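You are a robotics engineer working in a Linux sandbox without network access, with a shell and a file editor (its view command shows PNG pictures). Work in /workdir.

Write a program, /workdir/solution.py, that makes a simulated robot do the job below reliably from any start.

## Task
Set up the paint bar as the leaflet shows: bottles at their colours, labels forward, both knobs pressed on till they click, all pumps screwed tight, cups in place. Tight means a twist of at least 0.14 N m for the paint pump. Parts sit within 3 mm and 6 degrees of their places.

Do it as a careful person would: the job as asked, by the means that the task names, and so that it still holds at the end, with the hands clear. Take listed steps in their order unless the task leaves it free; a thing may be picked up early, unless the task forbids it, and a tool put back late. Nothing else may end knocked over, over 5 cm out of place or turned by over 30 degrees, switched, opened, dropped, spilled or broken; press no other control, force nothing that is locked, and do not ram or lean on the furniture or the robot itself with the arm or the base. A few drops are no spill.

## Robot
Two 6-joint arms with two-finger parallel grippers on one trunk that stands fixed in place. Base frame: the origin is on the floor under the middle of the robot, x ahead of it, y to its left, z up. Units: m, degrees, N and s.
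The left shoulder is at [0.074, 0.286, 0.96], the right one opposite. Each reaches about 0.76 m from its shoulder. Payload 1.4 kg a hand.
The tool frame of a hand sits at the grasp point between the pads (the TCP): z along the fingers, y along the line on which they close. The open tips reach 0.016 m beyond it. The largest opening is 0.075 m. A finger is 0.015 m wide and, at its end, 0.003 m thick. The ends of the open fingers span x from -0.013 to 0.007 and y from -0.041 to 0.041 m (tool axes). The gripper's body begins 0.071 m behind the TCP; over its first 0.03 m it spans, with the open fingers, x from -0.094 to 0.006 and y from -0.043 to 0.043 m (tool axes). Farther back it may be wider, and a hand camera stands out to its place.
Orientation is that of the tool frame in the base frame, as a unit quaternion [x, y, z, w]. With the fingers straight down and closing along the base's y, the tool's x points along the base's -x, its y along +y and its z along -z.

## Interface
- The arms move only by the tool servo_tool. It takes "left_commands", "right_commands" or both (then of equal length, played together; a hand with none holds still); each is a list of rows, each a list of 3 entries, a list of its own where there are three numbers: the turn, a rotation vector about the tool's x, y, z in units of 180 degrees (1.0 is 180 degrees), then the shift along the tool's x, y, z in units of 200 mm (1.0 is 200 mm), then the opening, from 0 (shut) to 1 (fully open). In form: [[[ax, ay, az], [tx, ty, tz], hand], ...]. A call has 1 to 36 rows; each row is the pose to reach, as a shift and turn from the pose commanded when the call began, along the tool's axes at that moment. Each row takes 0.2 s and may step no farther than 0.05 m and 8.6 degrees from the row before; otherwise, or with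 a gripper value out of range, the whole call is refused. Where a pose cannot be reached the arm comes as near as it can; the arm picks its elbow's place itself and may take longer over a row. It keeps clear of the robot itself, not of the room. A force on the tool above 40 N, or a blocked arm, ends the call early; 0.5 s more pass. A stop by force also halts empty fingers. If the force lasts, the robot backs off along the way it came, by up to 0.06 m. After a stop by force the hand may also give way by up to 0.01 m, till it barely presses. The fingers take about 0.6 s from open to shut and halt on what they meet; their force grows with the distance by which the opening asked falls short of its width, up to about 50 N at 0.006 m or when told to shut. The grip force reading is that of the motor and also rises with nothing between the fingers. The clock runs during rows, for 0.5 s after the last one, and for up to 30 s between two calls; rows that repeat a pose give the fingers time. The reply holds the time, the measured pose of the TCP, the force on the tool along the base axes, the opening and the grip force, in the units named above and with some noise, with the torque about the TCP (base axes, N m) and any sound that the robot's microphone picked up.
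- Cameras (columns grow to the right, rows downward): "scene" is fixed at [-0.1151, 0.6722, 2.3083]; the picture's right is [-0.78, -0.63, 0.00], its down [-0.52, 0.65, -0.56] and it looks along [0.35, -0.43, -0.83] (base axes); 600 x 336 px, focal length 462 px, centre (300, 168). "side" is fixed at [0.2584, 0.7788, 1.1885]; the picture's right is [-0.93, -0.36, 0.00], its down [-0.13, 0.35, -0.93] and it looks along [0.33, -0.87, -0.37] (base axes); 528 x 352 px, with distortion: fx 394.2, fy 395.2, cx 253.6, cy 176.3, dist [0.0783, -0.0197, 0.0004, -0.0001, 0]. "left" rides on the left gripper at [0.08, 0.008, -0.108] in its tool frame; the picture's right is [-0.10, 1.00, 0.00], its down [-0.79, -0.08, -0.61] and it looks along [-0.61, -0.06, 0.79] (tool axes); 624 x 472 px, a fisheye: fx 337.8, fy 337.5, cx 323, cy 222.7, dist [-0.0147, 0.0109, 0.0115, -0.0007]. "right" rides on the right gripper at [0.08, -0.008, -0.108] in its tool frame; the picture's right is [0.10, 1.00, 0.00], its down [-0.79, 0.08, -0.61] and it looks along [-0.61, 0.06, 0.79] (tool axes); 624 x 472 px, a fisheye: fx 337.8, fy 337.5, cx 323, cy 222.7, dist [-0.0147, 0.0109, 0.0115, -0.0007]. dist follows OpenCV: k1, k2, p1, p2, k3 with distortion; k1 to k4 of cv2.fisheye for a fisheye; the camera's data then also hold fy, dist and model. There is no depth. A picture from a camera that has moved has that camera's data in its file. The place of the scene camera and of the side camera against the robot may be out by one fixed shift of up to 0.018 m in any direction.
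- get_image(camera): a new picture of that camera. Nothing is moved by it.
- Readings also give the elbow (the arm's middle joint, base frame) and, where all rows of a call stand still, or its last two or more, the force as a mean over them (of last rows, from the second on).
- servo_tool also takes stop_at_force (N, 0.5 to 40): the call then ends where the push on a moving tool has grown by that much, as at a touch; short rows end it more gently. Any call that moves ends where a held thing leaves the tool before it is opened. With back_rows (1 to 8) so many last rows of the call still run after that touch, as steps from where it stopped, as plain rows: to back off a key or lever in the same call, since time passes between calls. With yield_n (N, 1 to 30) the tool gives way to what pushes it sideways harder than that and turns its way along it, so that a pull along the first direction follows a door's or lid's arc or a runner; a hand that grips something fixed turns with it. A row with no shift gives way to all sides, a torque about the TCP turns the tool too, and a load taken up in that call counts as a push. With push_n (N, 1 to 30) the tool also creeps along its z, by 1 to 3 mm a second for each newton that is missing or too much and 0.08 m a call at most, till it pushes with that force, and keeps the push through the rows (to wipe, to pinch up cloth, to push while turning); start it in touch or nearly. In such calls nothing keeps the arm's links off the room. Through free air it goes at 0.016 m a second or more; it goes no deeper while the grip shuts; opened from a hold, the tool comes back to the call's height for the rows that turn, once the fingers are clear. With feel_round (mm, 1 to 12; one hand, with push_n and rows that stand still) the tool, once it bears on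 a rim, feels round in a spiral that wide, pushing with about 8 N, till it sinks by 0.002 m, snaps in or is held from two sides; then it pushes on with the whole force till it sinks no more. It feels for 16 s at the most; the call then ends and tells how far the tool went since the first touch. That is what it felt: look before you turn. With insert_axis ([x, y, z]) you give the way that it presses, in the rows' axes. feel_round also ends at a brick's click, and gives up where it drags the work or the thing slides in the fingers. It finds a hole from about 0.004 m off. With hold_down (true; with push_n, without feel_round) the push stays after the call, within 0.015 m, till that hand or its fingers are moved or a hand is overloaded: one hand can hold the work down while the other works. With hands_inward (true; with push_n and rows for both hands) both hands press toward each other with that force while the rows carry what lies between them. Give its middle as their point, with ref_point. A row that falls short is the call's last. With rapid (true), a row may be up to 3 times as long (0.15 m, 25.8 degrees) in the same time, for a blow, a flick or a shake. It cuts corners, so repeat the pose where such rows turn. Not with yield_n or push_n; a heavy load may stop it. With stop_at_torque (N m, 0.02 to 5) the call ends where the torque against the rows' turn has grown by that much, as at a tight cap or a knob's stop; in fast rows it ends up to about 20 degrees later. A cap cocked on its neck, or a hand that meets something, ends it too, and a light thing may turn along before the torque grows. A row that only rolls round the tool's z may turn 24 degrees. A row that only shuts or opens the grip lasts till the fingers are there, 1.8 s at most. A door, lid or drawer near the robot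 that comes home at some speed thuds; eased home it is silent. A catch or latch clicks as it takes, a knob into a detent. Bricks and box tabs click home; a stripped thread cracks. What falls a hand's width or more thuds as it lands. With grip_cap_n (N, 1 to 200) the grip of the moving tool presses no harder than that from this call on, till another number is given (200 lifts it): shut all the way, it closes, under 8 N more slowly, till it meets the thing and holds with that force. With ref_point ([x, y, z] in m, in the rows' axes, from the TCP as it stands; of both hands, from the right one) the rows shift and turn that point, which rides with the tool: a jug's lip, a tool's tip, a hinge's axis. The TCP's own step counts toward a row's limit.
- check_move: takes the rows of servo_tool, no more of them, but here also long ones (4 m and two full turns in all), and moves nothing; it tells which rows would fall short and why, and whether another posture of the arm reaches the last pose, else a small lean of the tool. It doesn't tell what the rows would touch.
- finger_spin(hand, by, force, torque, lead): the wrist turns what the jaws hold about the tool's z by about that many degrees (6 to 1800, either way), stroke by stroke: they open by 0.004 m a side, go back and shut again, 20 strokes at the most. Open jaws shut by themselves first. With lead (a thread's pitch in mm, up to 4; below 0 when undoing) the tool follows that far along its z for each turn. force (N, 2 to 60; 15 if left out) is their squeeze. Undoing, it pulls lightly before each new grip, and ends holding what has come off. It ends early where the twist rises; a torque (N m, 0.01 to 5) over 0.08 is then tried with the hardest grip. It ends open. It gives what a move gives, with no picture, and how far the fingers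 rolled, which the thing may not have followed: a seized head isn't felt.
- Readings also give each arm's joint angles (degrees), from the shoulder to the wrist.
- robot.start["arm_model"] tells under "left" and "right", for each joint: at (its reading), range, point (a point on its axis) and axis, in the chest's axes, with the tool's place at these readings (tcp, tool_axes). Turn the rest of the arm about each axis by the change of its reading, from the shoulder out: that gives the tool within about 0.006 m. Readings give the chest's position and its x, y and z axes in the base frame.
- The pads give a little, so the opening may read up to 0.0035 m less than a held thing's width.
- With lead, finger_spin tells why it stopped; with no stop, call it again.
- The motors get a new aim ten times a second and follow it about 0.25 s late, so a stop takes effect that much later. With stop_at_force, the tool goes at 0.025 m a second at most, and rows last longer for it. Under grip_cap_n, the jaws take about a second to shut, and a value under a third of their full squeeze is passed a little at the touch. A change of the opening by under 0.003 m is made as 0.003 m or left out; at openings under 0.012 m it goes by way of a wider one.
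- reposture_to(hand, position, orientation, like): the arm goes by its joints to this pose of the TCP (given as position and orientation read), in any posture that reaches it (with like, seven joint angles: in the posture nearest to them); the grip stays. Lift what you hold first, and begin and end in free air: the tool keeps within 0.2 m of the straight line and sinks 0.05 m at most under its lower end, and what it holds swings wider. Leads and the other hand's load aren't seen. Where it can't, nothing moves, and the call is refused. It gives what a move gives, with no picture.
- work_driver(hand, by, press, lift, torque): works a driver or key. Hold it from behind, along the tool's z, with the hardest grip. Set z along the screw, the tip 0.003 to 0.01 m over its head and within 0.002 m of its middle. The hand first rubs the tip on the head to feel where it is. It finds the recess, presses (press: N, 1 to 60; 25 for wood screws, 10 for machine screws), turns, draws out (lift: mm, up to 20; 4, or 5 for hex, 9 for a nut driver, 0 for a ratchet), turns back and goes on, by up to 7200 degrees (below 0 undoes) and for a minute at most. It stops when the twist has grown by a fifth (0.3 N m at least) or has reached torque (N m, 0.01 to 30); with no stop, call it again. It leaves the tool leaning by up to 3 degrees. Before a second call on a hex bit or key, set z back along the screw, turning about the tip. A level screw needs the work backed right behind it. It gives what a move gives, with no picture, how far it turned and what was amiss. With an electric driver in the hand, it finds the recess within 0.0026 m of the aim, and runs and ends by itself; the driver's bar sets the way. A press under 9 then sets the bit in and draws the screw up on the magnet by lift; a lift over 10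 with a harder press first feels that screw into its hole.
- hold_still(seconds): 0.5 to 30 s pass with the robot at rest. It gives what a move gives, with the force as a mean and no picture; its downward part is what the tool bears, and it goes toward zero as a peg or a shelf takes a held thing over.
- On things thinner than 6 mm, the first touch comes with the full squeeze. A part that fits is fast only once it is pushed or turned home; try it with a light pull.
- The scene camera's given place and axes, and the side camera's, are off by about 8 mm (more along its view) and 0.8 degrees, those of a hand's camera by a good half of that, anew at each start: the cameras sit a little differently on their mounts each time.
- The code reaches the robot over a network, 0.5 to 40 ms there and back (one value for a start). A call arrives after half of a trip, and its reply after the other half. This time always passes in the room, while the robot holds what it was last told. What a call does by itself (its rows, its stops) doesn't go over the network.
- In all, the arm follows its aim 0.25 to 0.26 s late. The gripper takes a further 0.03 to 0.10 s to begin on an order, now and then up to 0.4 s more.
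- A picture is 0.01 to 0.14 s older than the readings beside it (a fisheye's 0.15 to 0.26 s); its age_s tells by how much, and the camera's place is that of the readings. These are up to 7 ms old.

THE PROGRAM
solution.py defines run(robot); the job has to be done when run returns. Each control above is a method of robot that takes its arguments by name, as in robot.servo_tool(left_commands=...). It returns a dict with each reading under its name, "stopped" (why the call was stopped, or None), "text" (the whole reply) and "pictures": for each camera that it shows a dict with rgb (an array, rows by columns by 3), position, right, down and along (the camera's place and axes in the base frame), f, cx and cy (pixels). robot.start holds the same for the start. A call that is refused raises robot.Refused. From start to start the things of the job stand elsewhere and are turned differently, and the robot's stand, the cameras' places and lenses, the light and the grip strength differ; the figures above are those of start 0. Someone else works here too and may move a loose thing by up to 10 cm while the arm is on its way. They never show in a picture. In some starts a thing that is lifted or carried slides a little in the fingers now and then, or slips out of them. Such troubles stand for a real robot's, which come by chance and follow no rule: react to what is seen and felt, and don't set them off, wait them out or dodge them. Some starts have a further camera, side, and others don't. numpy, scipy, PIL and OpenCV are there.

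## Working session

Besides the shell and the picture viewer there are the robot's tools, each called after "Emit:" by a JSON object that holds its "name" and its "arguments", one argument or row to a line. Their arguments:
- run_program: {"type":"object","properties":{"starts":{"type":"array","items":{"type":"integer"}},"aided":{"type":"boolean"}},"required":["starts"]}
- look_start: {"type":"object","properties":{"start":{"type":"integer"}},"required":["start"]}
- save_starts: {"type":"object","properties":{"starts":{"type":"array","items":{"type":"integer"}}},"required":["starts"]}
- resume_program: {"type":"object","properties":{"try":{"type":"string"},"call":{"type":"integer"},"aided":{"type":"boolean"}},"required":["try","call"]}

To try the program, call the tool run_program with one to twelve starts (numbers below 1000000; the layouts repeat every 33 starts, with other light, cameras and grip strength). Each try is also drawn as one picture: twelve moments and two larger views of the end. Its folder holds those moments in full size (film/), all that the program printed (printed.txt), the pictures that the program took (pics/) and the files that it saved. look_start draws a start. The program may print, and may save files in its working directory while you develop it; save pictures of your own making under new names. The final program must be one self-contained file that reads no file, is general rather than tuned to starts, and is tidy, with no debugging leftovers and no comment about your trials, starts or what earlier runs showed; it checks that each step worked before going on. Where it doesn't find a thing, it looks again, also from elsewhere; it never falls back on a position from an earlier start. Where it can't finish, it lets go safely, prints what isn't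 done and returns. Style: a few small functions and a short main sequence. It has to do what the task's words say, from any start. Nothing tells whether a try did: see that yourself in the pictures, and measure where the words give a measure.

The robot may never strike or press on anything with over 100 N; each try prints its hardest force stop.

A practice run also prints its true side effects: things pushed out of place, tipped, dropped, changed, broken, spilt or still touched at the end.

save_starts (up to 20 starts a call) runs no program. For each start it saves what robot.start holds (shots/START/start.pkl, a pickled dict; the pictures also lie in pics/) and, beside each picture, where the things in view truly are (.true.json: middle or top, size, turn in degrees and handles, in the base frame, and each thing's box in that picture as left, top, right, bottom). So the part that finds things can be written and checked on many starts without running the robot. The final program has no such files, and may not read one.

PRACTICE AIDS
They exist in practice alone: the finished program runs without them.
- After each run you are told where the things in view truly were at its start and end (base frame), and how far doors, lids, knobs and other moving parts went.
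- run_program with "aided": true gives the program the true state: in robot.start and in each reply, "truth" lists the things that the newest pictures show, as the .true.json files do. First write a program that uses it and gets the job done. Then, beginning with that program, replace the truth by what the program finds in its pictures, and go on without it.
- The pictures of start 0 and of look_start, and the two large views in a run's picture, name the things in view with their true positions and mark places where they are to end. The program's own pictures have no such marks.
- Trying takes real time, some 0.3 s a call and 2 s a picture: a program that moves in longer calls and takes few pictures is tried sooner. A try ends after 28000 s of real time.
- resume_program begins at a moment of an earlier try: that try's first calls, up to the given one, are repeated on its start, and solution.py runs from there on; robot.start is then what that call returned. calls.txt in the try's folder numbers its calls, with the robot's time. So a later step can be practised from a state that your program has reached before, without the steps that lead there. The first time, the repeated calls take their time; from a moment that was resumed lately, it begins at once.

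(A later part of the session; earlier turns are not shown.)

View /workdir/runs/044_start162/film.png

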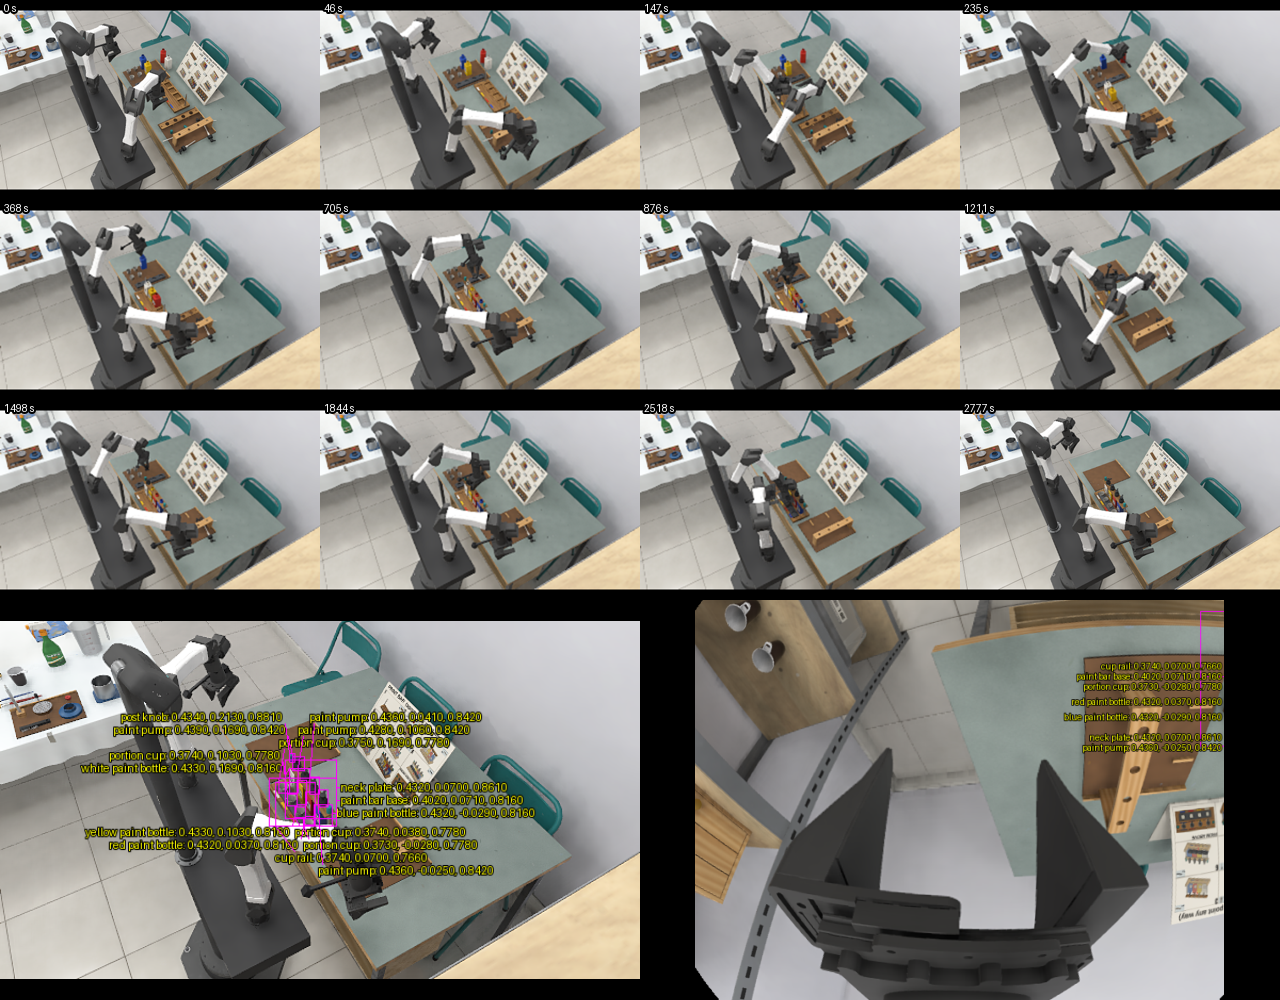

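```bash
cd /workdir/w; python - <<'E'
import numpy as np, cv2, glob
ims=[]
for s in range(159,169):
    fs=sorted(glob.glob(f'../runs/044_start{s}/pics/*.png'),key=lambda x:int(x.split('/')[-1].split('_')[0]))[-22:]
    def score(f):
        h=cv2.cvtColor(cv2.imread(f),cv2.COLOR_BGR2HSV)
        return min(((abs(h[...,0].astype(int)-c)<9)&(h[...,1]>130)&(h[...,2]>60)).sum() for c in (27,115,2))
    im=cv2.resize(cv2.imread(max(fs,key=score)),(468,354),interpolation=cv2.INTER_AREA); cv2.putText(im,str(s),(5,345),0,0.8,(0,0,255),2); ims.append(im)
ims+=[0*ims[0]]*2
cv2.imwrite('a.png',np.vstack([np.hstack(ims[i:i+4]) for i in (0,4,8)]))
E
```

```text
(no output)
```

View /workdir/w/a.png

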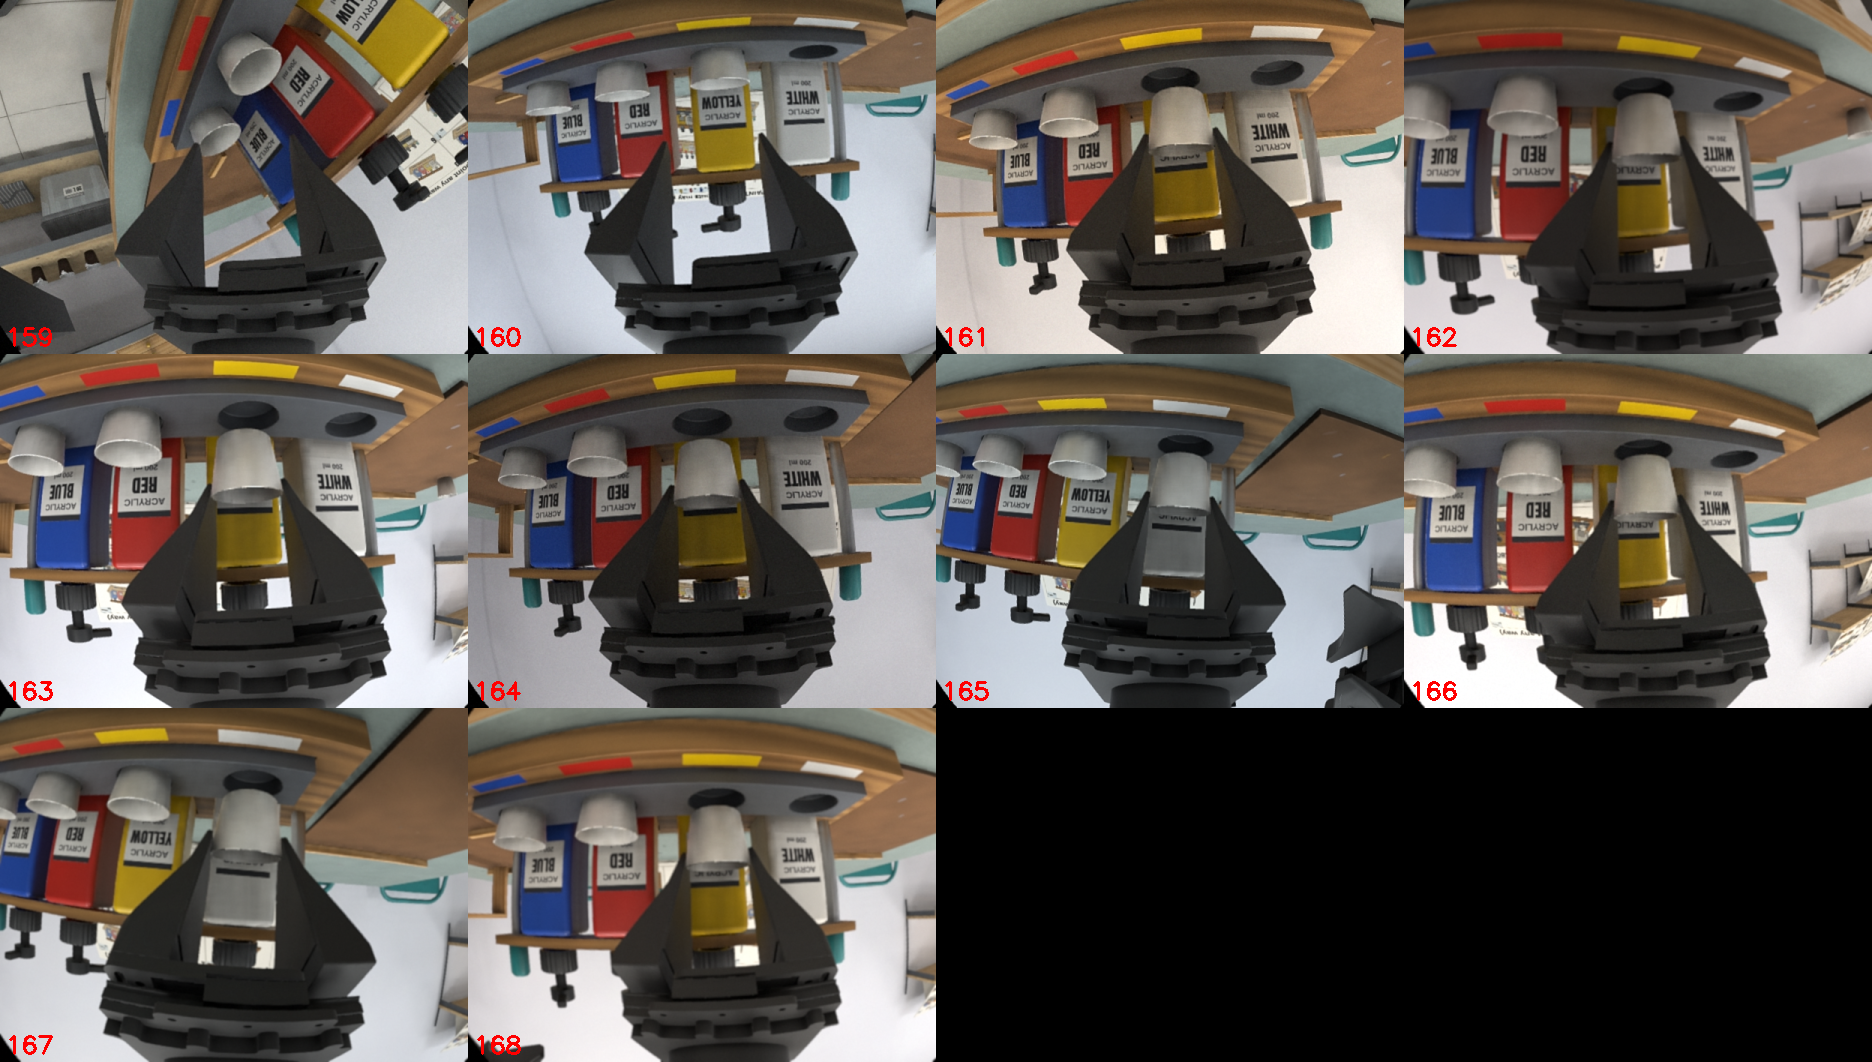

